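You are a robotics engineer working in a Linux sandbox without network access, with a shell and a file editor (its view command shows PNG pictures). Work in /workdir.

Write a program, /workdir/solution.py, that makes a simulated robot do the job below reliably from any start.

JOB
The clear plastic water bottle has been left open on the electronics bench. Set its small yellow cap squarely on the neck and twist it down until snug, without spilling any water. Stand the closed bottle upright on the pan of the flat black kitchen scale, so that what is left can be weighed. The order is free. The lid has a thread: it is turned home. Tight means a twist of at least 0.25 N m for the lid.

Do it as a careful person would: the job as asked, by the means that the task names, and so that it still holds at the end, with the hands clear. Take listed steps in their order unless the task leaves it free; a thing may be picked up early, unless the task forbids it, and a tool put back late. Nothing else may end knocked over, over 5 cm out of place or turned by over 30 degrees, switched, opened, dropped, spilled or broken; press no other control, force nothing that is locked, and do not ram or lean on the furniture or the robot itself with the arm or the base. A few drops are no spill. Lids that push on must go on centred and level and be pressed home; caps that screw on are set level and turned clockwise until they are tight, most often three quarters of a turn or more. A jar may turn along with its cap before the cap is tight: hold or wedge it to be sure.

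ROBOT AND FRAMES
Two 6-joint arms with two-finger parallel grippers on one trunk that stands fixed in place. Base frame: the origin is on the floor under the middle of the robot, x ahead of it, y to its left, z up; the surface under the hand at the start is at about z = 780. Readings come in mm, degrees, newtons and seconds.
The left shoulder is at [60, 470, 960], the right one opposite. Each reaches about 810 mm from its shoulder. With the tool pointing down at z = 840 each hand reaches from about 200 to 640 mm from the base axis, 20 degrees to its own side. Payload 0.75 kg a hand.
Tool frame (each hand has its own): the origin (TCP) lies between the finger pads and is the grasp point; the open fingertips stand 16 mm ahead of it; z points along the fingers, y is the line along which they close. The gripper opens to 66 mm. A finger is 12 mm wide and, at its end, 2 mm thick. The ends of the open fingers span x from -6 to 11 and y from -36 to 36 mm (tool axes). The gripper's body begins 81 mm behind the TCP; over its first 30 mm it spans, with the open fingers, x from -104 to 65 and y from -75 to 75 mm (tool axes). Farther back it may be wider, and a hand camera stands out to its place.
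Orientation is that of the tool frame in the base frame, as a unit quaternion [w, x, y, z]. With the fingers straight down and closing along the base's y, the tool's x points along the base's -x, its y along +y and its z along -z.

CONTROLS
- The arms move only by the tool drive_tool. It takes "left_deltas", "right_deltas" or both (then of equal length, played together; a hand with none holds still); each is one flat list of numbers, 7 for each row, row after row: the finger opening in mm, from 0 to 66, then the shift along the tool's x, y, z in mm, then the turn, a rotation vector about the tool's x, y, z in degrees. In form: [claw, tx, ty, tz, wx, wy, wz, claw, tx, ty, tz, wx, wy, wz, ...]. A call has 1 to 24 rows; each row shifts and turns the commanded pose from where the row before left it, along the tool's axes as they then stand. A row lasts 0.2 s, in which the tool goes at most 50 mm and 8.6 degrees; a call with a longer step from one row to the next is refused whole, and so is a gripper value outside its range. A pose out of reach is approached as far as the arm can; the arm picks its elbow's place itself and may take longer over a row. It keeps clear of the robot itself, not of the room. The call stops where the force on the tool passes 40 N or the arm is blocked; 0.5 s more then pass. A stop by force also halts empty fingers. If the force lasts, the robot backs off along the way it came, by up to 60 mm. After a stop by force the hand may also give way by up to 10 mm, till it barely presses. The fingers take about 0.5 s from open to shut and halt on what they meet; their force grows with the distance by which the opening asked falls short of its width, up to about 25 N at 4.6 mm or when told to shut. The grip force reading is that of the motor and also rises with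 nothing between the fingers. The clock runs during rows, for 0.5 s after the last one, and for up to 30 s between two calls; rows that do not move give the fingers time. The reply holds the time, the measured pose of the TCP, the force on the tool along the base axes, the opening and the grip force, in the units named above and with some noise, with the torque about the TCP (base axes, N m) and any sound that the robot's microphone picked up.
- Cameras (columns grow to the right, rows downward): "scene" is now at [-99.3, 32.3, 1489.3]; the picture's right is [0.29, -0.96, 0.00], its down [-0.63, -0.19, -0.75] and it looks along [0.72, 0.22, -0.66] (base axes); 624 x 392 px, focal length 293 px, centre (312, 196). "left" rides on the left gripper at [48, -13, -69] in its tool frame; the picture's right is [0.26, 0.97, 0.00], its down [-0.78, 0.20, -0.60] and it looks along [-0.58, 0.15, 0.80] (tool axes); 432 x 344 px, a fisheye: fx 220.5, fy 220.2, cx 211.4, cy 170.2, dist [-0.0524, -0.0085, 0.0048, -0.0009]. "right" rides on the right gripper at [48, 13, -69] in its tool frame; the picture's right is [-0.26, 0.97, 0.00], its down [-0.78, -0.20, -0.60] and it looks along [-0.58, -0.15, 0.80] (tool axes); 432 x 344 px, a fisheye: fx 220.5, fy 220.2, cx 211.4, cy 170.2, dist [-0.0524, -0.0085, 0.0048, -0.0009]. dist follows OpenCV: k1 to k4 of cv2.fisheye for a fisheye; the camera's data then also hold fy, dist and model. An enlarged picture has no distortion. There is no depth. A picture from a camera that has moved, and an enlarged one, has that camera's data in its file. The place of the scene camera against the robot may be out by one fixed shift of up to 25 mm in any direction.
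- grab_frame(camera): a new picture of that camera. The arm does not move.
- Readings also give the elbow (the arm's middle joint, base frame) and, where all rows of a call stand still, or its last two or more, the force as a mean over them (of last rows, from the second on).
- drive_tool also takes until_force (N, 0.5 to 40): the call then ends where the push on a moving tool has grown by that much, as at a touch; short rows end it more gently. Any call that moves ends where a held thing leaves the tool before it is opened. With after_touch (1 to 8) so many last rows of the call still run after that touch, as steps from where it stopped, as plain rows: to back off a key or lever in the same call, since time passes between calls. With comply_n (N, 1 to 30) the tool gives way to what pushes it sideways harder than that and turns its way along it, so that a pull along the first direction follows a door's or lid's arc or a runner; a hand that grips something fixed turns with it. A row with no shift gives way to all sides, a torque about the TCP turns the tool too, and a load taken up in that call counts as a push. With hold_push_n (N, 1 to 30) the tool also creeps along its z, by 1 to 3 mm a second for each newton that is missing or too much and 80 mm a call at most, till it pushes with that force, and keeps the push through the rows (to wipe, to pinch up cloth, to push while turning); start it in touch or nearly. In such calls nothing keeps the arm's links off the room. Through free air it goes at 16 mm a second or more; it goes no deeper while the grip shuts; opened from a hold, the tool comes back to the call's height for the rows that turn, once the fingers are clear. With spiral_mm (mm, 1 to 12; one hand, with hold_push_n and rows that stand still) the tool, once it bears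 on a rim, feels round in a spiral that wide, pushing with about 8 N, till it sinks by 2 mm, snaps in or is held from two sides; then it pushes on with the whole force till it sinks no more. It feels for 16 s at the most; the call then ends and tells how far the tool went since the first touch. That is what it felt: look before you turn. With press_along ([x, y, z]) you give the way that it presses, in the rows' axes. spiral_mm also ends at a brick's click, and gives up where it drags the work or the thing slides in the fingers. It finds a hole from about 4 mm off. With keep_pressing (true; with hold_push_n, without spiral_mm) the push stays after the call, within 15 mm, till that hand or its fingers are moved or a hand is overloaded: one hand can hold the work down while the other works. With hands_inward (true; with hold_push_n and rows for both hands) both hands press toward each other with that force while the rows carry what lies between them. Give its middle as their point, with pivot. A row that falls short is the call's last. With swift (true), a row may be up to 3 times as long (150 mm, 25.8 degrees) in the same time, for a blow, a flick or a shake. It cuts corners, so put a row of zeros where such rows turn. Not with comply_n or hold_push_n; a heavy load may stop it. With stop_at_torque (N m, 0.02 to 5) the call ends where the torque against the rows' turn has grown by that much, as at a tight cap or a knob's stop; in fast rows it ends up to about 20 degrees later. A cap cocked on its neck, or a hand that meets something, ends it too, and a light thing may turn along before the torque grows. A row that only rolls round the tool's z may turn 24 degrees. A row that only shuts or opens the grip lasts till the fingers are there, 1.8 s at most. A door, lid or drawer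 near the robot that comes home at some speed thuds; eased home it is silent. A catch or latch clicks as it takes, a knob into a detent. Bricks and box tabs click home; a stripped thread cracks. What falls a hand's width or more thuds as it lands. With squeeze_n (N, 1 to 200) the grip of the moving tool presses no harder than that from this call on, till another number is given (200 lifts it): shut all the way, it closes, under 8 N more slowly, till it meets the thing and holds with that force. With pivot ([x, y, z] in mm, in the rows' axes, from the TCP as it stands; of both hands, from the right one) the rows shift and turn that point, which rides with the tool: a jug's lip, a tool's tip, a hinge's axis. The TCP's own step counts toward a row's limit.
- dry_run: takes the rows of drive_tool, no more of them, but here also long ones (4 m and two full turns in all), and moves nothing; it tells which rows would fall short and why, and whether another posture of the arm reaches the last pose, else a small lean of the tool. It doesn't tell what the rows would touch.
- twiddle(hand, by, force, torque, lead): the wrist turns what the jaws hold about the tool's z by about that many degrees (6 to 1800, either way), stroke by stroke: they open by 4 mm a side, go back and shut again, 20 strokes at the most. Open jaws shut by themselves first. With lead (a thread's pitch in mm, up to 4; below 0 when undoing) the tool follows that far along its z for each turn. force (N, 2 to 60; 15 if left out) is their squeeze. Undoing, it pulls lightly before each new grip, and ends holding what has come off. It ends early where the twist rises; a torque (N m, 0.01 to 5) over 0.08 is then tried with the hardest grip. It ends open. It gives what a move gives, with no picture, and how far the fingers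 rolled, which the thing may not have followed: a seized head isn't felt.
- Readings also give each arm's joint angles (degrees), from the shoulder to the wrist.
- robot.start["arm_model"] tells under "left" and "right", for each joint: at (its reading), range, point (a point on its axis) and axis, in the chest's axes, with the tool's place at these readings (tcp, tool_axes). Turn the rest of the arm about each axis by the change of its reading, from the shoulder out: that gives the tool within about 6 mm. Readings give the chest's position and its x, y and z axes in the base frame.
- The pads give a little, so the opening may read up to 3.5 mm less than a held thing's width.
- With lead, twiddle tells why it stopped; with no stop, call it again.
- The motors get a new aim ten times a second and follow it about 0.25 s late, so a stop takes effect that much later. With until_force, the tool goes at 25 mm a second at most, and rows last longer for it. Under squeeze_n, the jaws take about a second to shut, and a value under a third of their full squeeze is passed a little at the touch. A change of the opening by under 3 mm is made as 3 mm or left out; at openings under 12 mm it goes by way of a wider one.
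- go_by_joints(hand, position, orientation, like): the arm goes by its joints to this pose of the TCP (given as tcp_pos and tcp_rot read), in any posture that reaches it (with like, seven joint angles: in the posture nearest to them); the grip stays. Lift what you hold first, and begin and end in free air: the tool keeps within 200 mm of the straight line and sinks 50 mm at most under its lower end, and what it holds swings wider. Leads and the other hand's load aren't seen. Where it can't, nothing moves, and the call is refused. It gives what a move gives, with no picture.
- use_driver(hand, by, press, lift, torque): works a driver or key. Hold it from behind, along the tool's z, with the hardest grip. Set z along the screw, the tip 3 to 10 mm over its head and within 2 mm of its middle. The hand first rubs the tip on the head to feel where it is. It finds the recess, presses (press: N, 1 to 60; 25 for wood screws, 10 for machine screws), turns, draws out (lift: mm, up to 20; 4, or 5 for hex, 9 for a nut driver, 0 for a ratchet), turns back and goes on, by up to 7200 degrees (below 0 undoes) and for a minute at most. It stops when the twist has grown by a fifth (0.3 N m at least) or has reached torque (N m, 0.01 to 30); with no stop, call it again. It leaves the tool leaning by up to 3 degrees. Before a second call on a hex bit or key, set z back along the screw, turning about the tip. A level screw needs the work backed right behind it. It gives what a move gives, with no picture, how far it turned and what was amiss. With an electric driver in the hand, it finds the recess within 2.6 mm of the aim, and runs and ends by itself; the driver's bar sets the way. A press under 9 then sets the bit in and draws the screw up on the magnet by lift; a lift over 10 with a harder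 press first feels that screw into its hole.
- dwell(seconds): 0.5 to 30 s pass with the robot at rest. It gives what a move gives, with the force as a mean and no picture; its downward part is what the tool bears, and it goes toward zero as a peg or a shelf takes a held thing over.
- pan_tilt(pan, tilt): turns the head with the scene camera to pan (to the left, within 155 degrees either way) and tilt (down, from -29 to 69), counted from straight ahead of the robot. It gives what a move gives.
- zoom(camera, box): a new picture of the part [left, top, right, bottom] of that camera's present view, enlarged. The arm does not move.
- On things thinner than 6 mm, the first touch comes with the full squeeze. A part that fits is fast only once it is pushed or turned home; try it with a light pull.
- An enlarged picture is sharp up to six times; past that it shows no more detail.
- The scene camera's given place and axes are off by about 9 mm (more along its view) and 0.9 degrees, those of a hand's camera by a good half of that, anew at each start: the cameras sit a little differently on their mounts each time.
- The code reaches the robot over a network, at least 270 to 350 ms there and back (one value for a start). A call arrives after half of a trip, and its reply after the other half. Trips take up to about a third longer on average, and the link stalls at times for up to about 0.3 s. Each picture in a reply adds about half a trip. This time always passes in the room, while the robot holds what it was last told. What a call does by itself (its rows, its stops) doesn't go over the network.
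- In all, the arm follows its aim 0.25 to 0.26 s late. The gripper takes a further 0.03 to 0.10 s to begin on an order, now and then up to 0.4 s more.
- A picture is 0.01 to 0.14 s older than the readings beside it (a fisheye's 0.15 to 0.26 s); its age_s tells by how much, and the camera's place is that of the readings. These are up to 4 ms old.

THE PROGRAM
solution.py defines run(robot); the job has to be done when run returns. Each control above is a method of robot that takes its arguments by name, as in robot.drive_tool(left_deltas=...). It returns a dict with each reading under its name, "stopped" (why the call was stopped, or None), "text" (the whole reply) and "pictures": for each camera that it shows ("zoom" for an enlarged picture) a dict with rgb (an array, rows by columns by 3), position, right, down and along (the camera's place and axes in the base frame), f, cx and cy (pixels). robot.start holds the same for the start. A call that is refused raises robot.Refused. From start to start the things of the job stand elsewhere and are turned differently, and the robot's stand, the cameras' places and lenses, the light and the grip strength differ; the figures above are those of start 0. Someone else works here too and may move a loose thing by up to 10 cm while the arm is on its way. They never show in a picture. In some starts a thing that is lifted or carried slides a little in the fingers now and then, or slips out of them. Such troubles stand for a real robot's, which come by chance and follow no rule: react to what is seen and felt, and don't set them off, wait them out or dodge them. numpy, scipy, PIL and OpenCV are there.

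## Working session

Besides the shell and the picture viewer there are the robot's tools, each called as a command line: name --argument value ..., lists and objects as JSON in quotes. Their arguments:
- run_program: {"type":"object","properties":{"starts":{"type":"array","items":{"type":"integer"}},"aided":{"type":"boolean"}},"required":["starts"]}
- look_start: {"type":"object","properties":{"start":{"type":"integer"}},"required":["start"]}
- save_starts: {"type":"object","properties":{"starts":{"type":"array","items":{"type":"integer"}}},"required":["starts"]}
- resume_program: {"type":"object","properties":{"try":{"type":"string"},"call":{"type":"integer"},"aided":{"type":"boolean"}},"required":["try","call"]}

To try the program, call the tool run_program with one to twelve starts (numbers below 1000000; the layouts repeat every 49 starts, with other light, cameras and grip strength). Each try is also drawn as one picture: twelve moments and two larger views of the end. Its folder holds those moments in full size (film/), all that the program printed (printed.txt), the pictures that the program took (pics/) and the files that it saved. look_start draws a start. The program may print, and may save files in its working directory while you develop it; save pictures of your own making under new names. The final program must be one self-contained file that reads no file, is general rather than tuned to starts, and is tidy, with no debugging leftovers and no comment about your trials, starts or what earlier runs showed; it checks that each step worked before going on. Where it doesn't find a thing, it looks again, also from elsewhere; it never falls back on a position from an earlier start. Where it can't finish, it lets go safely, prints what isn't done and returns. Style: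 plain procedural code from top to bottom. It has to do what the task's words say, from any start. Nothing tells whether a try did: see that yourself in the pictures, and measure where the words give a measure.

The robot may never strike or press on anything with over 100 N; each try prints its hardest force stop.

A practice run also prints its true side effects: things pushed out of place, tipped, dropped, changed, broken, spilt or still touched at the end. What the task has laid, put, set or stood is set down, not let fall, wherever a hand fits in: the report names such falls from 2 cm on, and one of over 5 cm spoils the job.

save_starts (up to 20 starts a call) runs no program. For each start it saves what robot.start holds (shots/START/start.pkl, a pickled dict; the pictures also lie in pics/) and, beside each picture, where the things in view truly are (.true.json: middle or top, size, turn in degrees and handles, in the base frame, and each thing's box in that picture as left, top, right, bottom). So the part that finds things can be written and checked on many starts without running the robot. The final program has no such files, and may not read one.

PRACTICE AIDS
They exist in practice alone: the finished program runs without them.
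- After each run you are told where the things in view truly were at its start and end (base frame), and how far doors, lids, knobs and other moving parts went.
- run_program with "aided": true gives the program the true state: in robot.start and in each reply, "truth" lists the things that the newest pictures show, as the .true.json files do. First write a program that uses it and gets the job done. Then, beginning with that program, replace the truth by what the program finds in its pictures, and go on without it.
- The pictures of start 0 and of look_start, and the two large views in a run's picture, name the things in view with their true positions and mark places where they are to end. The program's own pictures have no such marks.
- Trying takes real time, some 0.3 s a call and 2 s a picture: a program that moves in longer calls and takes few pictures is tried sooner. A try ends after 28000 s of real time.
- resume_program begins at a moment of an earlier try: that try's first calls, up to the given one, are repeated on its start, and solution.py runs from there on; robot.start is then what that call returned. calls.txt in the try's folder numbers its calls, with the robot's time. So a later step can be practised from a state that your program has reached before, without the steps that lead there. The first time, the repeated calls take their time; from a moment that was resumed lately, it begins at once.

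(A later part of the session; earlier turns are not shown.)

```bash
cd /workdir && cat src/d_job.py src/e_seat.py
```

```text
# ---------------------------------------------------------------- the bottle

def start_up(robot):
    """Note where the hands are and how their cameras sit."""
    bot = SimpleNamespace(robot=robot, now=robot.start, head=None, aim={}, jaw={}, view={}, lean={},
                          mount_error={}, mount_quality={}, below_ring=None, seated=False, capped=False)
    for hand in SHOULDER:
        place, axes = bot.aim[hand] = read_pose(bot, hand)
        bot.jaw[hand], bot.lean[hand] = 66, np.eye(3)
        bot.mount_error[hand], bot.mount_quality[hand] = np.zeros(3), 0.5
        view = dict(robot.start["pictures"][hand])
        view["position"] = (view["position"] - place) @ axes
        view.update({name: view[name] @ axes for name in ("right", "down", "along")})
        bot.view[hand] = view
    return bot


def holds(bot, hand):
    """Whether the shut fingers have the bottle or the cap between them."""
    return bot.jaw[hand] == 0 and bot.now[hand + "_width"] > 18


def close_on_bottle(bot, hand, band, stations, below_ring):
    """Steer the level hand by its camera onto the bottle, by way of (back, rise) stations, and grip it.

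    `band` is where the yellow ring, or the cap on it, is thought to be. Returns whether the bottle is held.
    """
    band_above_ring = CAP_ABOVE_FOOT + CAP_HEIGHT / 2 - RING_ABOVE_FOOT if bot.capped else 0
    for _ in range(10):
        back, rise = stations[0]
        axes = facing(hand, band, 0)
        reach(bot, hand, band - back * axes[:, 2] + (rise - band_above_ring) * UP, axes, 3 if back < 80 else 9, 25)
        calibrate_camera(bot, hand)
        show(bot, hand, "station %d" % back)
        seen = neck_from_side(close_up(bot, hand, band, 28 + back / 4), band, 25 + back / 4)
        if seen is None:
            seen = neck_from_side(close_up(bot, hand, band, 130), band, 170)
        if seen is None:
            return False
        tr(bot); dbg("seen", seen, seen - band)
        stations = stations[1:] if length(flat(seen - band)) < 6 + back / 3 else BOTTLE_STATIONS
        band = bot.band = seen
        if not stations:
            break
    else:
        return False
    axes = facing(hand, band, 0)
    reach(bot, hand, band - (below_ring + band_above_ring) * UP - FINGER_X * axes[:, 0], axes, 1.5, 8)
    show(bot, hand, "at bottle")
    set_jaws(bot, hand, 0, squeeze=8, rows=8)
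    set_jaws(bot, hand, 0)
    show(bot, hand, "gripped"); tr(bot, True)
    bot.below_ring = below_ring
    return holds(bot, hand)


def back_off(bot, hand):
    """Open a level hand and draw it straight back from the bottle."""
    set_jaws(bot, hand, 66)
    shift_by(bot, hand, -110 * unit(flat(pose(bot, hand)[1][:, 2])), step=12)


def grip_bottle(bot, hand, below_ring):
    """Find the bottle and take hold of it from the side, trying again if it has been moved or is missed."""
    for _ in range(4):
        outline, height = (closed_outline, CAP_ABOVE_FOOT) if bot.capped else (ring_outline, RING_ABOVE_FOOT)
        band = search_bench(bot, outline, BENCH + height)
        dbg("bottle in scene", band); tr(bot)
        if band is not None:
            band[2] = BENCH + height + bot.capped * CAP_HEIGHT / 2
            room = length(flat(band - SHOULDER[hand])) - 305
            if close_on_bottle(bot, hand, band, [(min(190, room), 25)] + BOTTLE_STATIONS, below_ring):
                return
            back_off(bot, hand)
        park(bot, hand)
    raise GiveUp("the bottle could not be found and gripped")


def straddle_neck(bot, hand):
    """Shift the open hand sideways until the neck is midway between its fingers, so that neither drags it."""
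    for _ in range(4):
        place, axes = pose(bot, hand)
        near = place + 20 * UP
        seen = neck_from_side(close_up(bot, hand, near, 50), near, 60)
        dbg("straddle", None if seen is None else (seen - place) @ axes); tr(bot)
        if seen is None or abs((seen - place) @ axes[:, 1]) < 4:
            return
        shift_by(bot, hand, (seen - place) @ axes[:, 1] * axes[:, 1], step=3)


def open_gently(bot, hand):
    """Open the fingers in stages, so that a leaning bottle rights itself; if it has left them, rise over it first."""
    if not holds(bot, hand):
        shift_by(bot, hand, MOST_SAG * UP, step=8)
    width = bot.now[hand + "_width"]
    for opening in (width + 7, width + 16, 66):
        set_jaws(bot, hand, min(opening, 66))
        if bot.capped: show(bot, hand, "open"); tr(bot, True)
    straddle_neck(bot, hand)


def renew_grip(bot, hand, below_ring):
    """Let go of the standing bottle and take it anew, looking for it from afar if it has left the fingers."""
    held, band = holds(bot, hand), flat(pose(bot, hand)[0]) + bot.band[2] * UP
    open_gently(bot, hand)
    if not (held and close_on_bottle(bot, hand, band, BOTTLE_STATIONS[1:], below_ring)):
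        back_off(bot, hand)
        park(bot, hand)
        grip_bottle(bot, hand, below_ring)


def yellow_in_hand(bot, hand):
    """Which pixels show yellow in a close picture of what the fingers hold."""
    return (yellowness(close_up(bot, hand, pose(bot, hand)[0], 32))[0] > 0.26).astype(np.uint8)


def has_slid(bot, hand):
    """Whether the bottle's ring has left the place in the picture that it had when the lift began."""
    near_yellow = cv2.dilate(yellow_in_hand(bot, hand), np.ones((25, 25), np.uint8))
    dbg("yellow", np.sum(bot.grip_mark), np.sum(near_yellow & bot.grip_mark) / max(np.sum(bot.grip_mark), 1))
    return np.sum(near_yellow & bot.grip_mark) < 0.6 * np.sum(bot.grip_mark)


def carry(bot, hand, target, watch=True):
    """Take the held bottle to a place of the tool in short legs, upright. Returns False once it slides or is lost."""
    for leg in range(40):
        place, axes = pose(bot, hand)
        way = target - place
        distance = length(flat(way))
        sets_out = leg == 0 and way @ outward(hand, place) > 10
        highest_aim = target[2] + TRAVEL_SAG if sets_out else place[2] + MOST_SAG
        rise = min(np.clip(way[2] * (0.45 if distance > 10 else 1), -12, 12), highest_aim - bot.aim[hand][0][2])
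        if distance < 4 and (abs(way[2]) < 5 or way[2] > 0 and rise < 2):
            break
        shift = flat(way) * min(1, 28 / max(distance, 1)) + rise * UP
        upright = facing(hand, place + shift, 0) @ bot.grip_tilt
        ran = shift_by(bot, hand, shift, 0.7 * turn_between(axes, upright), step=7)
        show(bot, hand, "carry")
        if not ran or not holds(bot, hand):
            return False
        if watch and has_slid(bot, hand):
            shift_by(bot, hand, -flat(shift) / 2, step=4)
            return False
        tr(bot, bot.capped)
    return True


def lift(bot, hand):
    """Raise the bottle, which has just been gripped, a little way straight up. Returns whether it came along."""
    place, axes = pose(bot, hand)
    bot.grip_mark = yellow_in_hand(bot, hand)
    bot.grip_tilt = facing(hand, place, 0).T @ axes
    return carry(bot, hand, place + CARRY_HEIGHT * UP)


def set_down(bot, hand, floor):
    """Lower the held bottle or cap until it stands: the hand then stays put while its aim sinks below it.

    `floor` is the tool's height at which that is expected; higher up, sticking joints are the likelier cause.
    """
    heights = []
    while holds(bot, hand) and len(heights) < 45:
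        heights.append(pose(bot, hand)[0][2])
        low = heights[-1] < floor + 13
        still = len(heights) > 2 and heights[-3] - heights[-1] < 1.5
        if still and heights[-1] > bot.aim[hand][0][2] + (2 if low else 20):
            return
        if not shift_by(bot, hand, -4 * UP, step=2) and low:
            return
        show(bot, hand, "lower")


def shift_bottle(bot, spot, below_ring):
    """Stand the open bottle on a spot with the left hand, which then holds it that far below the ring."""
    for _ in range(40):
        place = pose(bot, "left")[0]
        arrived = length(flat(place - spot)) < (32 if bot.below_ring == below_ring else 20)
        wanted = below_ring if arrived else NECK_GRIP
        if bot.below_ring != wanted:
            renew_grip(bot, "left", wanted)
        elif arrived:
            return
        else:
            if lift(bot, "left"):
                carry(bot, "left", flat(spot) + (place[2] + CARRY_HEIGHT) * UP)
            set_down(bot, "left", place[2]); tr(bot, True)
            bot.below_ring = None
    raise GiveUp("the bottle kept sliding in the fingers")


def release_bottle(bot, hand):
    """Let go of the standing bottle and take the hand out of the way."""
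    open_gently(bot, hand)
    back_off(bot, hand); tr(bot, True)
    park(bot, hand)


# ---------------------------------------------------------------- fetching the cap

def room_beside(bot, base):
    """How far the bottle stands to the left of the right arm when that reaches for the cap."""
    return (pose(bot, "left")[0] - base) @ np.cross(UP, outward("right", base))


def clear_way(bot, base):
    """Move the bottle aside, keeping it well on the bench, if the right hand has no room to reach the cap."""
    room, ahead = room_beside(bot, base), outward("right", base)
    dbg("room", room)
    if room < 145:
        spot = pose(bot, "left")[0] + (185 - room) * np.cross(UP, ahead)
        shift_bottle(bot, spot + ahead * max(0, WORK_SPOT[0] + 10 - spot[0]) / ahead[0], NECK_GRIP)


def over_cap(base, rise, pitch):
    """The place and axes of the right tool when it points at the cap's middle from `rise` above its base."""
    axes = facing("right", base, pitch)
    middle = base + CAP_HEIGHT / 2 * UP
    return middle + axes[:, 2] * (rise - CAP_HEIGHT / 2) / axes[2, 2] - CAP_IN_TOOL[0] * axes[:, 0], axes


def pitch_for(base):
    """Straight down where the arm reaches that way, and otherwise at a slant."""
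    return 90 if length(flat(base - SHOULDER["right"])) < TOP_DOWN_REACH else 65


def pick_cap(bot, base):
    """Steer the right hand down over the cap and grip it. Returns whether it is held."""
    set_jaws(bot, "right", 66, rows=1)
    if pose(bot, "right")[0][2] > 1000:
        move(bot, "right", within_reach(base, 440) + 1060 * UP, facing("right", base, 90), step=40)
    stations = [(160, 40), (75, 0), (42, 0)]
    for _ in range(8):
        rise, back = stations[0]
        place, axes = over_cap(base, rise, pitch_for(base))
        reach(bot, "right", place - back * outward("right", base), axes, 2 if rise < 50 else 10, 25)
        show(bot, "right", "station %d" % rise)
        calibrate_camera(bot, "right")
        seen = pick_out(close_up(bot, "right", base, 20 + rise / 4), cap_outline, BENCH)
        if seen is None:
            seen = pick_out(close_up(bot, "right", base, 130), cap_outline, BENCH)
        if seen is None or room_beside(bot, seen) < 122:
            return False
        tr(bot); dbg("seen", seen, seen - base, "room", room_beside(bot, seen))
        settled = length(seen - base) < 5 + rise / 3 and (rise > 50 or pitch_for(seen) <= pitch_for(base))
        stations = stations[1:] if settled else [(75, 0), (42, 0)]
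        pitch, base = pitch_for(base), seen
        if not stations:
            break
    else:
        return False
    set_jaws(bot, "right", 50, rows=1)
    for rise in (26, 18):
        reach(bot, "right", *over_cap(base, rise, pitch), 1.0, 6)
        base = fit_yellow(close_up(bot, "right", base, 24), cap_outline, base)[0]
        show(bot, "right", "low")
    place, axes = pose(bot, "right")
    bot.cap_in_tool, bot.cap_pitch, bot.bench_height = (base - place) @ axes, pitch, base[2]
    dbg("cap in tool", bot.cap_in_tool, "bench", base[2])
    set_jaws(bot, "right", 0, squeeze=8, rows=8)
    set_jaws(bot, "right", 0)
    show(bot, "right", "gripped"); tr(bot, True)
    return holds_cap(bot)


def holds_cap(bot):
    """Whether the right fingers have shut to the cap's width."""
    return bot.jaw["right"] == 0 and 24 < bot.now["right_width"] < 35


def held_cap(bot):
    """Where the base of the cap in the right hand is now."""
    place, axes = pose(bot, "right")
    return place + axes @ bot.cap_in_tool


def cap_sits_well(bot, slack):
    """Look at the held cap. Returns whether it is gripped from above and within `slack` of its proper place."""
    if not holds_cap(bot) or bot.cap_pitch != 90:
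        return False
    seen = pick_out(close_up(bot, "right", held_cap(bot) + 8 * UP, 30), cap_outline, held_cap(bot)[2])
    if seen is None:
        return False
    place, axes = pose(bot, "right")
    bot.cap_in_tool = (seen - place) @ axes
    dbg("cap sits", bot.cap_in_tool, bot.now["right_width"]); tr(bot)
    return length(bot.cap_in_tool - CAP_IN_TOOL) < slack


def bring_cap(bot, spot, rise):
    """Take the held cap to that far above a spot of the bench."""
    axes = bot.lean["right"] @ facing("right", spot, bot.cap_pitch)
    reach(bot, "right", flat(spot) + (bot.bench_height + rise) * UP - axes @ bot.cap_in_tool, axes, 6, 12)


def put_cap_down(bot):
    """Lay the held cap beside the work spot. Returns its place, or None if it is no longer in the hand."""
    height = held_cap(bot)[2] - bot.bench_height
    bring_cap(bot, CAP_SPOT, height if height < 100 else 260)
    bring_cap(bot, CAP_SPOT, 25)
    set_down(bot, "right", pose(bot, "right")[0][2] - held_cap(bot)[2] + bot.bench_height - 3)
    base = held_cap(bot) if holds_cap(bot) else None
    set_jaws(bot, "right", 66)
    shift_by(bot, "right", 60 * UP, step=10)
    dbg("put down", base); tr(bot, True)
    return base
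# ---------------------------------------------------------------- setting the cap on the neck

def round_held_cap(bot):
    """Points that enclose the held cap, to hide it when the ring is looked for."""
    return np.vstack([circle(held_cap(bot) + height * UP, CAP_RADIUS + 2.5) for height in (-2, CAP_HEIGHT + 2)])


def look_down_bottle(bot):
    """Bring the right camera over the open neck, and learn from the upright bottle how the hand truly leans.

    Returns the middle of the ring, or None.
    """
    ring = flat(pose(bot, "left")[0]) + (BENCH + RING_ABOVE_FOOT) * UP
    lens = bot.view["right"]["position"] - bot.mount_error["right"]
    near, plain_views = False, 0
    for aside in NECK_VIEWS:
        axes = bot.lean["right"] @ facing("right", ring, 90)
        reach(bot, "right", ring + (130 if near else 155) * UP - axes @ lens + axes[:, :2] @ aside, axes, 2.5, 12)
        show(bot, "right", "look down")
        picture = close_up(bot, "right", ring, 26 if near else 60)
        seen = pick_out(picture, ring_outline, BENCH + RING_ABOVE_FOOT, round_held_cap(bot))
        if seen is not None and near:
            axis, plain = bottle_axis(picture, seen)
            upright = rotation(np.degrees(np.cross(axis, UP)))
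            place = pose(bot, "right")[0]
            bot.lean["right"] = upright @ bot.lean["right"]
            seen = place + upright @ (seen - place)
            plain_views += plain
        near = seen is not None
        ring = seen if near else ring
        if plain_views == 2:
            break
    return ring if near else None


def measure_fit(bot, ring, span):
    """Measure the held cap and the ring in one picture. Returns the ring's middle, or None if either is unclear."""
    cap = held_cap(bot)
    picture = close_up(bot, "right", (cap + ring) / 2 + 6 * UP, 23 + 0.3 * (cap - ring)[2])
    spans = (span, span / 2, 0.8, 0.5, 0.4)
    cap, cap_share = fit_yellow(picture, cap_outline, cap, spans)
    seen, ring_share = fit_yellow(picture, ring_outline, ring, spans)
    place, axes = pose(bot, "right")
    dbg("fit held", (cap - place) @ axes, cap_share, "ring", seen, ring_share)
    if cap_share < 0.55 or ring_share < 0.4:
        return None
    bot.cap_in_tool = (cap - place) @ axes
    return seen


def sink_cap(bot, rim, goal):
    """Lower the cap, keeping it centred, until it is `goal` above the rim or is held up. Returns its height."""
    free_lag = -np.inf
    for _ in range(60):
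        miss = rim - held_cap(bot)
        gap, aside = -miss[2], flat(miss)
        lag = pose(bot, "right")[0][2] - bot.aim["right"][0][2]
        if gap > 1.5 or free_lag == -np.inf:
            free_lag = max(free_lag, lag)
        dbg("  sink", gap, aside @ pose(bot, "right")[1][:, :2], "lag", lag - free_lag, "F", bot.now["right_force"][2])
        centred = length(aside) < 0.35 + 0.08 * max(gap - 2, 0) or gap < 0
        if gap < goal + 0.7 and centred or lag > free_lag + 3.5:
            break
        down = min(np.clip(0.4 * gap, 1.5, 5), max(gap - goal, 1.0)) if centred else 0.3 * (gap > max(goal, 1.5))
        gain = 0.3 if gap < -2 else 0.6 if length(aside) < 2 else 0.9
        nudge(bot, "right", gain * aside - down * UP)
    return gap


def raise_cap(bot, rim, height):
    """Draw the cap straight up until it is that far above the rim."""
    for _ in range(20):
        miss = rim - held_cap(bot)
        if -miss[2] > height:
            return
        nudge(bot, "right", 5 * UP + 0.5 * flat(miss))


def seat_cap(bot):
    """Set the held cap over the neck, so that it sinks onto the thread. Returns whether it sits there."""
    bring_cap(bot, CAP_SPOT, 260)
    ring = look_down_bottle(bot) if holds_cap(bot) else None
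    if ring is None or not cap_sits_well(bot, 8):
        return False
    axes = bot.lean["right"] @ facing("right", ring, 90)
    reach(bot, "right", ring + (RIM_ABOVE_RING + 28) * UP - axes @ bot.cap_in_tool, axes, 2, 10)
    ring = measure_fit(bot, ring, 5)
    for offset in SEAT_OFFSETS:
        to_rim = RIM_ABOVE_RING * UP + axes[:, :2] @ offset
        if ring is not None:
            sink_cap(bot, ring + to_rim, 8)
            ring = measure_fit(bot, ring, 3)
        if ring is None:
            break
        gap = sink_cap(bot, ring + to_rim, -12)
        dbg("RESULT", offset, "gap", gap); tr(bot, True)
        if gap < -4.5:
            return True
        raise_cap(bot, ring + to_rim, 15)
    shift_by(bot, "right", 45 * UP, step=5)
    return False
```

```bash
cd /workdir && cat src/e_turn.py src/e_weigh.py; cat final.py mk.sh e19.py
```

```text
# ---------------------------------------------------------------- screwing the cap down

def cap_on_neck(bot, base):
    """Look between the open fingers. Returns whether the cap's yellow top still covers the mouth."""
    picture = close_up(bot, "right", base + 6 * UP, 26)
    top = project(picture, circle(base + CAP_HEIGHT * UP, CAP_RADIUS / 2))
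    dbg("cap top", np.mean(sample(yellowness(picture)[0], top) > 0.26))
    return np.mean(sample(yellowness(picture)[0], top) > 0.26) > 0.5


def centre_on_cap(bot, base):
    """Bring the open fingers plumb and evenly round the cap on the neck. Returns where its base is."""
    axes = facing("right", base, 90)
    shift_by(bot, "right", np.zeros(3), turn_between(pose(bot, "right")[1], axes))
    for _ in range(2):
        seen, share = fit_yellow(close_up(bot, "right", base + 6 * UP, 26), cap_outline, base)
        if share > 0.4:
            base = seen
        P, A = pose(bot, "right"); dbg("cap in tool", (base - P) @ A, share, "tilt", turn_between(A, axes))
        reach(bot, "right", base + 12 * UP - 0.5 * axes[:, 0], axes, 0.7, 5)
    return base


def roll(bot, degrees):
    """Turn the right hand clockwise about its own line. Returns the torque that then opposes it."""
    along = bot.aim["right"][1][:, 2]
    count = int(np.ceil(abs(degrees) / 13))
    drive(bot, "right", [(np.zeros(3), along * degrees / count)] * count + [STILL] * 3)
    return -np.dot(bot.now["right_wrist_torque"], along)


def grip_cap(bot):
    """Shut on the cap softly, so as not to push it askew, and then hard."""
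    set_jaws(bot, "right", 0, squeeze=8, rows=6)
    set_jaws(bot, "right", 0)


def press_cap(bot):
    """Bear lightly on the gripped cap, so that its thread takes; the robot lowers its aim for this by itself."""
    show(bot, "right", "before push")
    drive(bot, "right", [STILL] * 8, hold_push_n=CAP_PUSH)
    show(bot, "right", "after push")
    bot.aim["right"] = pose(bot, "right")[0], bot.aim["right"][1]


def take_cap_off(bot, base, turned):
    """Undo a cap that has been turned by so much, and lift it off the neck."""
    for _ in range(int(turned / STROKE) + 2):
        base = centre_on_cap(bot, base)
        roll(bot, STROKE)
        grip_cap(bot)
        roll(bot, -STROKE)
        set_jaws(bot, "right", 48)
        tr(bot, True)
    base = centre_on_cap(bot, base)
    grip_cap(bot)
    place, axes = pose(bot, "right")
    bot.cap_in_tool = (base - place) @ axes
    raise_cap(bot, base, 45)
    if held_cap(bot)[2] < base[2] + 40:
        raise GiveUp("the cap is stuck on the neck")
    bot.seated = False


def screw_cap(bot):
    """Turn the seated cap stroke by stroke until it is tight, while the left hand holds the bottle down on the bench.

    Returns whether it ran down its thread to that; a cap that jams early or never takes is lifted off again.
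    """
    checkpoint(bot, "seated")
    base, bot.seated = held_cap(bot), True
    set_jaws(bot, "right", 48)
    shift_by(bot, "left", -HOLD_DOWN * UP, step=4)
    friction = (np.mean([roll(bot, 10) for _ in range(3)]) - np.mean([roll(bot, -10) for _ in range(3)])) / 2
    dbg("friction", friction)
    turned, snug_at, done = 0.0, [], False
    while not done and turned < 900 and cap_on_neck(bot, base):
        base = centre_on_cap(bot, base)
        grip_cap(bot)
        if not holds_cap(bot):
            raise GiveUp("the cap on the neck could not be gripped")
        press_cap(bot)
        stroke, twist = 0.0, 0.0
        while not done and stroke < STROKE + 40 * (twist > RISING_TWIST):
            step = 4 if twist > RISING_TWIST else 13
            stroke, twist = stroke + step, roll(bot, step) - friction
            dbg("twist", turned + stroke, twist, bot.now["right_width"])
            if twist > SNUG_TWIST:
                snug_at.append(turned + stroke)
            done = twist > FIRM_TWIST or len(snug_at) > 10
        turned += stroke
        tr(bot, True)
        set_jaws(bot, "right", 48)
        roll(bot, -stroke)
    bot.seated = cap_on_neck(bot, base)
    tight = bot.seated and done and snug_at[0] > 150
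    if bot.seated and not tight:
        take_cap_off(bot, base, min(turned, 450))
    shift_by(bot, "left", HOLD_DOWN * UP, step=4)
    return tight


# ---------------------------------------------------------------- the job

def find_cap(bot):
    """The place of the cap on the bench. The bottle is moved aside if it hides the cap or is in the way."""
    set_jaws(bot, "right", 66)
    park(bot, "right")
    base = search_bench(bot, cap_outline, BENCH)
    if base is None:
        shift_bottle(bot, SIDE_SPOT, NECK_GRIP)
        base = search_bench(bot, cap_outline, BENCH)
    if base is None:
        raise GiveUp("the cap could not be found")
    base[2] = BENCH
    dbg("cap in scene", base); tr(bot)
    clear_way(bot, base)
    return base


def close_bottle(bot):
    """Hold the bottle with the left hand, and fetch the cap, seat it and screw it down with the right."""
    park(bot, "right")
    park_level(bot, "left")
    grip_bottle(bot, "left", NECK_GRIP)
    checkpoint(bot, "held")
    base = None
    for _ in range(10):
        if pick_cap(bot, find_cap(bot) if base is None else base):
            bring_cap(bot, held_cap(bot), 40)
            bring_cap(bot, CAP_SPOT, 40)
            if cap_sits_well(bot, 4):
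                shift_bottle(bot, WORK_SPOT, SHOULDER_GRIP)
                checkpoint(bot, "ready")
                if cap_sits_well(bot, 5) and seat_cap(bot) and screw_cap(bot):
                    bot.capped = True
                    checkpoint(bot, "tight")
                    set_jaws(bot, "right", 66)
                    park_level(bot, "right")
                    release_bottle(bot, "left")
                    checkpoint(bot, "free")
                    return
        base = put_cap_down(bot) if holds_cap(bot) else None
    raise GiveUp("the cap could not be set on the neck and turned tight")


def find_closed_bottle(bot):
    """The base of the cap on the closed bottle as the head sees it."""
    base = search_bench(bot, closed_outline, BENCH + CAP_ABOVE_FOOT)
    if base is None:
        raise GiveUp("the closed bottle could not be found")
    return base


def sighted(bot, base, foot):
    """Where the closed bottle is, from the head's line of sight to its cap and the height of its foot."""
    eye = bot.view["scene"]["position"]
    return flat(eye + (base - eye) * (foot + CAP_ABOVE_FOOT - eye[2]) / (base[2] - eye[2]))


def hand_offset(bot, offset, foot):
    """Look at the bottle in the right hand, to renew the offset from what the head sees to that hand's readings."""
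    hand, height = pose(bot, "right")[0], foot + CAP_ABOVE_FOOT
    seen = pick_out(close_up(bot, "scene", flat(hand) + height * UP, 85), closed_outline, height)
    dbg("OFFSET", offset, None if seen is None else flat(hand) - sighted(bot, seen, foot))
    return offset if seen is None else flat(hand) - sighted(bot, seen, foot)


def carry_to_pan(bot, scale, base):
    """Carry the gripped bottle to the pan and set it down there, or on the bench if it slides early on the way."""
    start = pose(bot, "right")[0]
    raised = SCALE_HEIGHT * (length(sighted(bot, base, scale.bench + SCALE_HEIGHT) - scale.pan) < ON_SCALE)
    floor = start[2] - raised
    offset = hand_offset(bot, flat(start) - sighted(bot, base, scale.bench + raised), scale.bench + raised)
    steady = lift(bot, "right")
    if steady and length(flat(scale.pan + offset - start)) < NEAR_SCALE + 60:
        steady = carry(bot, "right", flat(start) + (floor + SCALE_CARRY_HEIGHT) * UP)
    if not steady:
        set_down(bot, "right", start[2])
        return
    for _ in range(5):
        way = length(flat(scale.pan + offset - pose(bot, "right")[0]))
        if not holds(bot, "right") or way < (9 if steady else 20):
            break
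        if not steady and way > NEAR_SCALE:
            set_down(bot, "right", floor)
            return
        height = floor + SCALE_CARRY_HEIGHT + (0 if steady else 10)
        steady = carry(bot, "right", scale.pan + offset + height * UP, watch=steady) and steady
        follow_scale(bot, scale)
        if steady:
            offset = hand_offset(bot, offset, scale.bench + pose(bot, "right")[0][2] - floor - SETTLING)
    checkpoint(bot, "hover")
    set_down(bot, "right", floor + SCALE_HEIGHT)


def weigh_bottle(bot):
    """Stand the closed bottle on the pan with the right hand, and check from the head that it is there."""
    base = find_closed_bottle(bot)
    scale = find_scale(bot, base[2] - CAP_ABOVE_FOOT)
    for _ in range(10):
        grip_bottle(bot, "right", CLOSED_GRIP)
        carry_to_pan(bot, scale, base); tr(bot, True)
        release_bottle(bot, "right")
        base = find_closed_bottle(bot)
        follow_scale(bot, scale)
        dbg("CHECK", base, scale.pan, "off", sighted(bot, base, scale.bench + SCALE_HEIGHT) - scale.pan); tr(bot)
        if length(sighted(bot, base, scale.bench + SCALE_HEIGHT) - scale.pan) < ON_PAN:
            return
    raise GiveUp("the bottle could not be stood on the pan")


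def let_go(bot):
    """Put down whatever is still held, and take the hands clear."""
    if holds_cap(bot) and not bot.seated:
        shift_by(bot, "right", MOST_SAG * UP, step=5)
        put_cap_down(bot)
    for hand in ("right", "left"):
        if is_level(bot, hand) and bot.jaw[hand] == 0:
            set_down(bot, hand, BENCH + RING_ABOVE_FOOT)
            release_bottle(bot, hand)
        else:
            set_jaws(bot, hand, 66)
            park(bot, hand)


def do_job(bot):
    try:
        close_bottle(bot)
        weigh_bottle(bot)
        print("Done: the cap is tight and the bottle stands on the pan.")
    except (GiveUp, bot.robot.Refused) as trouble:
        dbg("GIVEUP", trouble)
        undone = ("" if bot.capped else "the cap is not tight and ") + "the bottle is not on the pan"
        print(f"Not done: {undone}, because {trouble}.")
        let_go(bot)


import re
s=''.join(open('/workdir/src/%s.py'%f).read().rstrip('\n')+'\n\n\n' for f in 'a_head b_move c_see d_job e_seat e_turn e_weigh'.split())
out=[]
for l in s.split('\n'):
    t=l.strip()
    if re.match(r'(if bot.capped: |P, A = pose\(bot, "right"\); )?(dbg|show|tr|checkpoint)\(',t): continue
    out.append(re.sub(r'; tr\(bot(, True)?\)$','',l))
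s='\n'.join(out).rstrip('\n')+'\n'
s=s.replace('def do_job(bot):\n','def run(robot):\n    bot = start_up(robot)\n').replace('bot.robot.Refused','robot.Refused')
s=re.sub(r'\n{4,}','\n\n\n',s)
assert not re.search(r'\b(dbg|show|tr|checkpoint)\(',s)
open('/workdir/solution.py','w').write(s)
print(len(s.split('\n')),'lines; long:',[i+1 for i,l in enumerate(s.split('\n')) if len(l)>120])
#!/bin/sh
cd /workdir/src && cat a_head.py b_move.py c_see.py d_job.py $(ls e_*.py 2>/dev/null) dev.py ../$1 > ../solution.py && cd .. && python3 -m py_compile solution.py
def run(robot):
  bot = dev_start(robot)
  try:
    do_job(bot)
  finally:
    dev_end()
```

```bash
cd /workdir && cat src/c_see.py src/dev.py
```

```text
# ---------------------------------------------------------------- cameras

def camera_axes(picture):
    return np.array([picture["right"], picture["down"], picture["along"]])


def fisheye_gain(picture, angle):
    return 1 + sum(k * angle ** (2 * i + 2) for i, k in enumerate(picture["dist"]))


def project(picture, points):
    """The pixels at which points appear."""
    local = (points - picture["position"]) @ camera_axes(picture).T
    if picture.get("model") == "fisheye":
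        radius = np.linalg.norm(local[..., :2], axis=-1, keepdims=True) + 1e-9
        angle = np.arctan2(radius, local[..., 2:])
        plane = local[..., :2] / radius * angle * fisheye_gain(picture, angle)
    else:
        plane = local[..., :2] / local[..., 2:]
    return plane * [picture["f"], picture.get("fy", picture["f"])] + [picture["cx"], picture["cy"]]


def rays(picture, pixels):
    """The unit directions in which pixels look."""
    plane = (pixels - np.array([picture["cx"], picture["cy"]])) / [picture["f"], picture.get("fy", picture["f"])]
    radius = np.linalg.norm(plane, axis=-1, keepdims=True) + 1e-9
    angle = np.arctan(radius)
    if picture.get("model") == "fisheye":
        for _ in range(8):
            angle = radius / fisheye_gain(picture, angle)
    return np.concatenate([plane / radius * np.sin(angle), np.cos(angle)], -1) @ camera_axes(picture)


def at_height(picture, pixel, height):
    """The point at a given height that a pixel shows."""
    ray = rays(picture, pixel)
    return picture["position"] + ray * (height - picture["position"][2]) / ray[2]


def sample(image, pixels):
    """Interpolated values of a one-channel image."""
    grid = pixels.reshape(-1, pixels.shape[-2], 2).astype(np.float32)
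    values = cv2.remap(image, grid[..., 0], grid[..., 1], cv2.INTER_LINEAR, borderMode=cv2.BORDER_REPLICATE)
    return values.reshape(pixels.shape[:-1])


def look(bot, camera, box=None):
    """A new picture, enlarged if a box is given, with a hand camera's place corrected."""
    if box is None:
        picture = dict(bot.robot.grab_frame(camera=camera)["pictures"][camera])
    else:
        picture = dict(bot.robot.zoom(camera=camera, box=[int(x) for x in box])["pictures"]["zoom"])
    picture["position"] = np.array(picture["position"], float)
    if camera != "scene":
        place, axes = pose(bot, camera)
        lean = bot.lean[camera]
        picture["position"] = place + lean @ (picture["position"] - place) - axes @ bot.mount_error[camera]
        picture.update({name: lean @ picture[name] for name in ("right", "down", "along")})
    return picture


def present_view(bot, camera):
    """The data of a camera's whole view as it stands now, without taking a picture."""
    if camera == "scene":
        return bot.view["scene"]
    place, axes = pose(bot, camera)
    view = dict(bot.view[camera])
    view["position"] = place + axes @ (view["position"] - bot.mount_error[camera])
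    view.update({name: axes @ view[name] for name in ("right", "down", "along")})
    return view


def close_up(bot, camera, place, radius):
    """An enlarged picture of a ball of that radius round a place."""
    view = present_view(bot, camera)
    size = np.array(view["rgb"].shape[1::-1])
    half = view["f"] * radius / length(place - view["position"])
    half = np.clip(half, size.min() / 12, size.min() / 2) * (size / size.min() if camera == "scene" else 1)
    middle = np.clip(project(view, place), half, size - half)
    return look(bot, camera, [*(middle - half), *(middle + half)])


def calibrate_camera(bot, hand):
    """Find how a hand's camera sits on its mount by matching the edges of the open fingertips."""
    if bot.mount_quality[hand] > 0.85:
        return
    picture = look(bot, hand, [114, 70, 314, 210])
    place, axes = pose(bot, hand)
    points, tangents = [], []
    for side in (-1, 1):
        corners = np.array([[-7.4, 0, 5], [-4.95, 0, 16], [4.95, 0, 16], [4.95, 1.7, 16], [5.4, 9.2, 7]])
        corners = (corners + [FINGER_X, bot.now[hand + "_width"] / 2, 0]) * [1, side, 1]
        for start, end, count in zip(corners, corners[1:], (10, 12, 0, 10)):
            points += [start + share * (end - start) for share in np.linspace(0.1, 0.9, count)]
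            tangents += [side * (end - start)] * count
    points = place + np.array(points) @ axes.T
    normals = unit(project(picture, points + 0.01 * np.array(tangents) @ axes.T) - project(picture, points))
    normals = normals @ [[0, -1], [1, 0]]
    error = np.zeros(3)
    for span, count, blur in ((10, 27, 0.55), (1.2, 11, 0.25), (0.3, 9, 0.2)):
        ticks = np.linspace(-span, span, count)
        trials = error + np.stack(np.meshgrid(ticks, ticks, 1.8 * ticks), -1).reshape(-1, 3) @ camera_axes(picture)
        pixels = project(picture, points + trials[:, None])
        blur *= picture["f"] / 100
        grey = np.log(cv2.GaussianBlur(picture["rgb"].astype(np.float32).mean(2), (0, 0), 0.8 * blur) + 8)
        contrast = sample(grey, pixels + 1.3 * blur * normals) - sample(grey, pixels - 1.3 * blur * normals)
        best = np.sqrt(contrast.clip(0)).mean(1).argmax()
        error = trials[best]
    quality = np.mean(contrast[best] > 0.15)
    if quality > bot.mount_quality[hand]:
        bot.mount_error[hand] = bot.mount_error[hand] + error @ axes
        bot.mount_quality[hand] = quality
    dbg("calib", hand, error @ axes, quality)


# ---------------------------------------------------------------- yellow things

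def yellowness(picture):
    """How pure the yellow of each pixel is (0 to 1), and how much yellow light it holds."""
    red, green, blue = cv2.split(cv2.GaussianBlur(picture["rgb"].astype(np.float32), (0, 0), 0.8))
    return (np.minimum(red, green) - blue) / (green + blue + 20), green - 1.2 * blue


def yellow_patches(picture, least_area, hidden=None):
    """The pixels of each patch that has the warm yellow of cap and ring, largest first."""
    rgb = picture["rgb"].astype(float)
    mask = (yellowness(picture)[0] > 0.26).astype(np.uint8)
    if hidden is not None:
        cv2.fillConvexPoly(mask, cv2.convexHull(project(picture, hidden).astype(np.int32)), 0)
    count, labels, stats, _ = cv2.connectedComponentsWithStats(mask)
    patches = []
    for label in range(1, count):
        if stats[label, cv2.CC_STAT_AREA] >= least_area:
            red, green, _ = rgb[labels == label].mean(0)
            if 0.6 < green / red < 0.93:
                patches.append(np.argwhere(labels == label)[:, ::-1].astype(float))
    return sorted(patches, key=len, reverse=True)


def cap_outline(picture, base, profile=CAP_PROFILE):
    """Points of the cap's silhouette, and the outward direction at each in the picture."""
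    points = np.vstack([circle(base + height * UP, radius) for radius, height in profile])
    normals = circle(np.zeros(3), 1.0, 90)[:, :2]
    return points[(project(picture, points) @ normals.T).argmax(0)], normals


def closed_outline(picture, base):
    """The silhouette that the cap and the ring under it make together on the closed bottle."""
    profile = [(RING_RADIUS, RING_ABOVE_FOOT - CAP_ABOVE_FOOT - 1)] + CAP_PROFILE
    return cap_outline(picture, base, [(radius - 0.28, height) for radius, height in profile])


def ring_outline(picture, centre):
    """Points of the ring that do not lie behind the neck, and the outward direction at each."""
    points = circle(centre, RING_RADIUS)
    pixels = project(picture, points)
    normals = unit(np.roll(pixels, -1, 0) - np.roll(pixels, 1, 0)) @ [[0, 1], [-1, 0]]
    seen = (points - centre) @ unit(flat(picture["position"] - centre)) > -0.45 * RING_RADIUS
    return points[seen], normals[seen]


def fit_yellow(picture, outline, centre, spans=(2.5, 1.2, 0.6, 0.4)):
    """Fit the cap's edge or the ring's line to a picture, searching `spans` mm to either side in turn.

    Returns the centre and the share of the outline that lies where it should.
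    """
    purity, light = yellowness(picture)
    share = 0.0
    for span in spans:
        points, normals = outline(picture, centre)
        pixels = project(picture, points)
        scale = picture["f"] / ((centre - picture["position"]) @ picture["along"])
        offsets = np.linspace(-span, span, 41) * scale

        def across(image, further):
            return sample(image, pixels[:, None] + (offsets + further)[:, None] * normals[:, None])

        if outline is ring_outline:
            side = 1 + 1.1 * scale
            strength = across(light, -side / 3) + across(light, side / 3) - across(light, -side) - across(light, side)
            inside, outside = across(purity, 0), np.maximum(across(purity, -side - 1), across(purity, side + 1))
        else:
            strength = across(light, -1.2) - across(light, 1.2)
            inside, outside = across(purity, -2 - 0.4 * scale), across(purity, 2 + 0.3 * scale)
        strength = strength * ((inside > 0.27) & (outside < 0.65 * inside))
        best = strength.argmax(1)
        good = (strength.max(1) > 4) & (best > 0) & (best < 40)
        if good.sum() < 12:
            return centre, 0.0

        def misses(shift):
            return (((project(picture, points + shift) - pixels) * normals).sum(1) - offsets[best])[good] / scale

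        fit = least_squares(misses, np.zeros(3), loss="cauchy", f_scale=span / 3, x_scale=1.0)
        centre = centre + fit.x
        share = np.sum(np.abs(fit.fun) < 0.15 + 0.7 / scale) / len(points)
    return centre, share


def ball_round(picture, patch, radius):
    """The middle of a ball of that radius that just covers a patch."""
    directions = rays(picture, cv2.convexHull(patch.astype(np.float32))[:, 0])
    middle = unit(directions.mean(0))
    first = unit(np.cross(middle, picture["down"]))
    basis = np.array([first, np.cross(middle, first)])
    plane = directions @ basis.T / (directions @ middle)[:, None]
    offset, spread = cv2.minEnclosingCircle((1000 * plane).astype(np.float32))
    return picture["position"] + unit(1000 * middle + offset @ basis) * radius * np.hypot(1, 1000 / spread)


def solid_core(patch):
    """A patch without the thin streaks of background that join it."""
    corner = patch.min(0) - 4
    mask = np.zeros((np.ptp(patch, axis=0) + 9).astype(int), np.uint8)
    mask[tuple((patch - corner).astype(int).T)] = 1
    mask = cv2.morphologyEx(mask, cv2.MORPH_CLOSE, np.ones((5, 5), np.uint8))
    size = 2 * int(0.55 * cv2.distanceTransform(mask, cv2.DIST_L2, 3).max()) + 1
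    disc = cv2.getStructuringElement(cv2.MORPH_ELLIPSE, (size, size))
    return np.argwhere(cv2.morphologyEx(mask, cv2.MORPH_OPEN, disc)) + corner


def pick_out(picture, outline, height, hidden=None):
    """The place of the cap's base or of the ring's middle, at about that height, in a close picture; or None."""
    radius, rise = {cap_outline: (16.6, 6.5), closed_outline: (18.0, 2.5), ring_outline: (16.0, 0)}[outline]
    for patch in yellow_patches(picture, 60, hidden)[:4]:
        guess = ball_round(picture, patch if outline is ring_outline else solid_core(patch), radius) - rise * UP
        centre, share = fit_yellow(picture, outline, guess, (4, 2, 1, 0.6, 0.4))
        dbg("pick_out", outline.__name__, len(patch), guess, centre, share)
        if share > 0.62 and abs(centre[2] - height) < 70:
            return centre
    return None


def match_circle(picture, usable, centre, radius, within, contrast):
    """Find a level circle near a guess, across which the picture darkens outward by about that contrast.

    Only `usable` pixels count. Returns its centre and the share of it that is seen.
    """
    grey = np.log(cv2.GaussianBlur(picture["rgb"].astype(np.float32).mean(2), (0, 0), 0.9) + 8)
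    spokes = circle(np.zeros(3), 1.0)
    for span, step in ((within, 0.3), (0.3, 0.05)):
        ticks = np.arange(-span, span + step / 2, step)
        x, y, wider = (part.ravel() for part in np.meshgrid(ticks, ticks, [-0.2, -0.1, 0, 0.1, 0.2]))
        middles = centre + np.column_stack([x, y, 0 * x])
        inner, outer = (project(picture, middles[:, None] + spokes * (radius + wider + side)[:, None, None])
                        for side in (-0.28, 0.28))
        darkening = np.clip((sample(grey, inner) - sample(grey, outer)) / contrast, -1, 1)
        share = np.mean(darkening * sample(usable, outer), axis=1)
        centre = middles[share.argmax()]
    return centre, share.max()


def bottle_axis(picture, ring):
    """The bottle's axis, from where its mouth and its body lie against the ring in a picture taken down the neck.

    Returns the axis, and whether the mouth is plain, as it only is from nearly straight above.
    """
    grey = picture["rgb"].mean(2)
    beside_ring = (grey > 0.47 * np.percentile(grey, 90)).astype(np.float32)
    cv2.fillConvexPoly(beside_ring, project(picture, circle(ring, RING_RADIUS + 0.6)).astype(np.int32), 0)
    body, body_share = match_circle(picture, cv2.erode(beside_ring, np.ones((9, 9))),
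                                    ring - BODY_BELOW_RING * UP, BODY_RADIUS, 9, 0.08)
    axis = unit(ring - body) if body_share > 0.1 else UP
    mouth, mouth_share = match_circle(picture, np.ones_like(beside_ring),
                                      ring + RIM_ABOVE_RING * axis, MOUTH_RADIUS, 0.9, 0.5)
    dbg("axis", np.degrees(axis[:2]), body_share, np.degrees(unit(mouth - ring)[:2]), mouth_share)
    if mouth_share < 0.55:
        return axis, False
    return unit(unit(mouth - ring) + axis * (body_share > 0.1)), True


def neck_from_side(picture, near, within):
    """The middle of the largest yellow band at the neck's height, if that is `within` so far of a place.

    Its distance is judged from the angle that its width takes up.
    """
    for patch in yellow_patches(picture, 25):
        directions = rays(picture, patch)
        ahead = unit(flat(directions.mean(0)))
        bearings = np.arctan2(directions @ np.cross(UP, ahead), directions @ ahead)
        middle = (bearings.max() + bearings.min()) / 2
        distance = 15.7 / np.sin((np.ptp(bearings) + 1 / picture["f"]) / 2)
        aside = distance * np.sin(bearings - middle)
        to_wall = distance * np.cos(bearings - middle) - np.sqrt((15.7 ** 2 - aside ** 2).clip(0))
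        rise = np.median(to_wall * directions[:, 2] / np.hypot(directions[:, 0], directions[:, 1]))
        centre = picture["position"] + distance * rotation(np.degrees(middle) * UP) @ ahead + rise * UP
        dbg("band", len(patch), centre)
        if length(centre - near) < 170 and abs(centre[2] - near[2]) < 50:
            return centre if length(centre - near) < within else None
    return None


# ---------------------------------------------------------------- searching the bench

def turn_head(bot, pan, tilt):
    if bot.head != (pan, tilt):
        bot.now = bot.robot.pan_tilt(pan=pan, tilt=tilt)
        bot.head = (pan, tilt)
        bot.view["scene"] = look(bot, "scene")


def middle_of_scene(bot):
    height, width = bot.view["scene"]["rgb"].shape[:2]
    return look(bot, "scene", [width / 4, height / 4, 3 * width / 4, 3 * height / 4])


def yellow_spots(picture):
    """The pixels that stand out most from their surroundings by being yellow."""
    purity = yellowness(picture)[0]
    around = cv2.morphologyEx(cv2.GaussianBlur(purity, (0, 0), 2), cv2.MORPH_OPEN, np.ones((35, 35)))
    excess = cv2.GaussianBlur(purity - np.maximum(around, np.median(purity)), (0, 0), 1.6)
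    peaks = np.argwhere((excess == cv2.dilate(excess, np.ones((25, 25)))) & (excess > 0.06))
    return peaks[np.argsort(-excess[tuple(peaks.T)])][:, ::-1].astype(float)


def spot_in(bot, camera, picture, outline, height):
    """The place of the cap or the ring at about that height, checked in a close-up; None if it is not shown."""
    guesses = [at_height(picture, pixel, height) for pixel in yellow_spots(picture)]
    for guess in [guess for guess in guesses if 150 < guess[0] < 850 and abs(guess[1]) < 500][:10]:
        centre = pick_out(close_up(bot, camera, guess, 40), outline, height)
        if centre is not None:
            return centre
    return None


def search_bench(bot, outline, height):
    """Look for the cap or the ring with the head, and then with the right hand's camera; None if not seen."""
    for pan, tilt in HEAD_POSES:
        turn_head(bot, pan, tilt)
        centre = spot_in(bot, "scene", middle_of_scene(bot), outline, height)
        if centre is not None:
            return centre
    if bot.jaw["right"] > 0 and not is_level(bot, "right"):
        for place in LOOK_OUTS:
            move(bot, "right", place, facing("right", place, 90))
            wait(bot)
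            centre = spot_in(bot, "right", look(bot, "right"), outline, height)
            if centre is not None:
                break
        park(bot, "right")
    return centre


def match_scale(picture, near, within, yaws):
    """Match a dark oblong with a pale display, on a light bench, to the view from above round a place.

    Returns how well it fits (0 to 1), the middle of its pan and its yaw.
    """
    ticks = np.arange(-within - 165, within + 166, 3.0)
    grid = near + np.dstack(np.meshgrid(ticks, ticks, [0.0], indexing="ij"))
    grey = sample(cv2.GaussianBlur(picture["rgb"].astype(np.float32).mean(2), (0, 0), 1), project(picture, grid))
    dark = np.clip(2.6 - 4 * grey / np.percentile(grey, 75), 0, 1).astype(np.float32)
    x, y = 3.0 * np.mgrid[-55:56, -55:56]
    matches = []
    for yaw in yaws:
        back = rotation(yaw * UP)[:, 0]
        along, across = x * back[0] + y * back[1], y * back[0] - x * back[1]
        outside = np.maximum(abs(along) - SCALE_SIZE[0] / 2, abs(across) - SCALE_SIZE[1] / 2)
        display = (abs(along + DISPLAY_BEFORE_MIDDLE) < 18) & (abs(across) < 30)
        black, border = (outside < 6) & ~display, (outside > 6) & (outside < 28)
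        template = black / black.sum() - border / border.sum() - 0.15 * display / display.sum()
        score = cv2.filter2D(dark, -1, template.astype(np.float32))[55:-55, 55:-55]
        middle = grid[55:-55, 55:-55].reshape(-1, 3)[score.argmax()]
        matches.append((score.max(), middle + PAN_BEHIND_MIDDLE * back, yaw))
    dbg("scale", *max(matches, key=lambda match: match[0]))
    return max(matches, key=lambda match: match[0])


def find_scale(bot, bench):
    """The middle of the scale's pan and its yaw as the head sees them, given the height at which it sees the bench."""
    for pan, tilt in HEAD_POSES:
        turn_head(bot, pan, tilt)
        picture = middle_of_scene(bot)
        middle = at_height(picture, np.array([picture["cx"], picture["cy"]]), bench + SCALE_HEIGHT / 2)
        score, place, yaw = match_scale(picture, middle, 380, range(0, 360, 6))
        if score > 0.56:
            return SimpleNamespace(pan=flat(place), yaw=yaw, bench=bench)
    raise GiveUp("the scale could not be found")


def follow_scale(bot, scale):
    """Look at the scale again, which the bottle may partly hide, and note if it has been moved."""
    near = scale.pan + (scale.bench + SCALE_HEIGHT / 2) * UP
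    yaws = range(scale.yaw - 48, scale.yaw + 49, 6)
    score, place, yaw = match_scale(close_up(bot, "scene", near, 230), near, 135, yaws)
    if score > 0.45 and length(place - near) > 14:
        scale.pan, scale.yaw = flat(place), yaw




# ======== dev overlay
import pickle, builtins, os
np.set_printoptions(precision=2, suppress=True, linewidth=220)
_OUT = None; LOG = []; _BOT = []; CALLS = [0]
def dbg(*a):
    global _OUT
    if _OUT is None: _OUT = open('dev.txt', 'w')
    t = _BOT[0].now['clock'] if _BOT else 0
    builtins.print('%6.1f #%d' % (t, CALLS[0]), *[round(float(x), 2) if isinstance(x, (float, np.floating)) else x for x in a], file=_OUT, flush=True)
class Spy:
    def __init__(s, robot): s._r = robot; s.start = robot.start; s.Refused = robot.Refused; s.truth = {}
    def __getattr__(s, name):
        f = getattr(s._r, name)
        def g(**kw):
            CALLS[0] += 1
            r = f(**kw)
            if r.get('truth'): s.truth = {t['name']: t for t in r['truth']}
            if name not in ('grab_frame', 'zoom'):
                x = [l for l in r['text'].split('\n') if l and not l.startswith(('left_', 'right_', 'chest', 'head', 'clock', 'left joints', 'right joints', 'stops so far'))]
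                if x: dbg('   >>', name, x)
            else:
                cam = kw['camera']; p = r['pictures'][cam if name == 'grab_frame' else 'zoom']; b = _BOT[0]
                LOG.append(dict(call=CALLS[0], cam=cam, box=kw.get('box'), pic=p, now={k: v for k, v in b.now.items() if k not in ('pictures', 'arm_model', 'truth')}, truth=r.get('truth'), mount=dict(b.mount_error), lean=dict(b.lean), tag=getattr(b, 'tag', '')))
            return r
        return g
def truth(bot, fresh=True, cam='right'):
    if fresh: bot.robot.grab_frame(camera=cam); LOG.pop()
    return bot.robot.truth
def tr(bot, fresh=False, tag=''):
    T = truth(bot, fresh); b = T.get('water bottle', {}); l = T.get('lid', {})
    dbg('      truth', tag, 'B', b.get('centre'), b.get('yaw'), b.get('tilt'), b.get('foot_top_z'), ' L', l.get('centre'), l.get('yaw'), l.get('tilt'))
def show(bot, h, tag=''):
    p, R = pose(bot, h); n = bot.now
    dbg(tag, h, 'p', p, 'err', p-bot.aim[h][0], 'rerr', turn_between(bot.aim[h][1], R).round(1), 'F', n[h+'_force'], 'T', n[h+'_wrist_torque'], 'w', n[h+'_width'], 'q', n[h+'_joint angles'])
def checkpoint(bot, name, **extra):
    st = {k: v for k, v in vars(bot).items() if k != 'robot'}
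    pickle.dump((CALLS[0], st, extra), open('cp_%s.pkl' % name, 'wb')); dbg('== checkpoint', name, CALLS[0])
def restore(robot, path):
    CALLS[0], st, extra = pickle.load(open(path, 'rb'))
    bot = SimpleNamespace(robot=Spy(robot), **st); _BOT[:] = [bot]; wait(bot)
    if not hasattr(bot, 'lean'): bot.lean = dict(left=np.eye(3), right=np.eye(3))
    return bot, extra
def resume(robot, name, runs='*'):
    import glob
    for f in sorted(glob.glob('/workdir/runs/%s_start*/cp_%s.pkl' % (runs, name)), reverse=True):
        st = pickle.load(open(f, 'rb'))[1]
        if all(length(np.array(st['now'][h + '_tcp_pos']) - robot.start[h + '_tcp_pos']) < 1.0 for h in SHOULDER) and abs(st['now']['clock'] - robot.start['clock']) < 3:
            return restore(robot, f)
    raise Exception('no checkpoint')
def dev_start(robot):
    bot = start_up(Spy(robot)); _BOT[:] = [bot]; return bot
def dev_end():
    pickle.dump(LOG, open('log.pkl', 'wb'))
```

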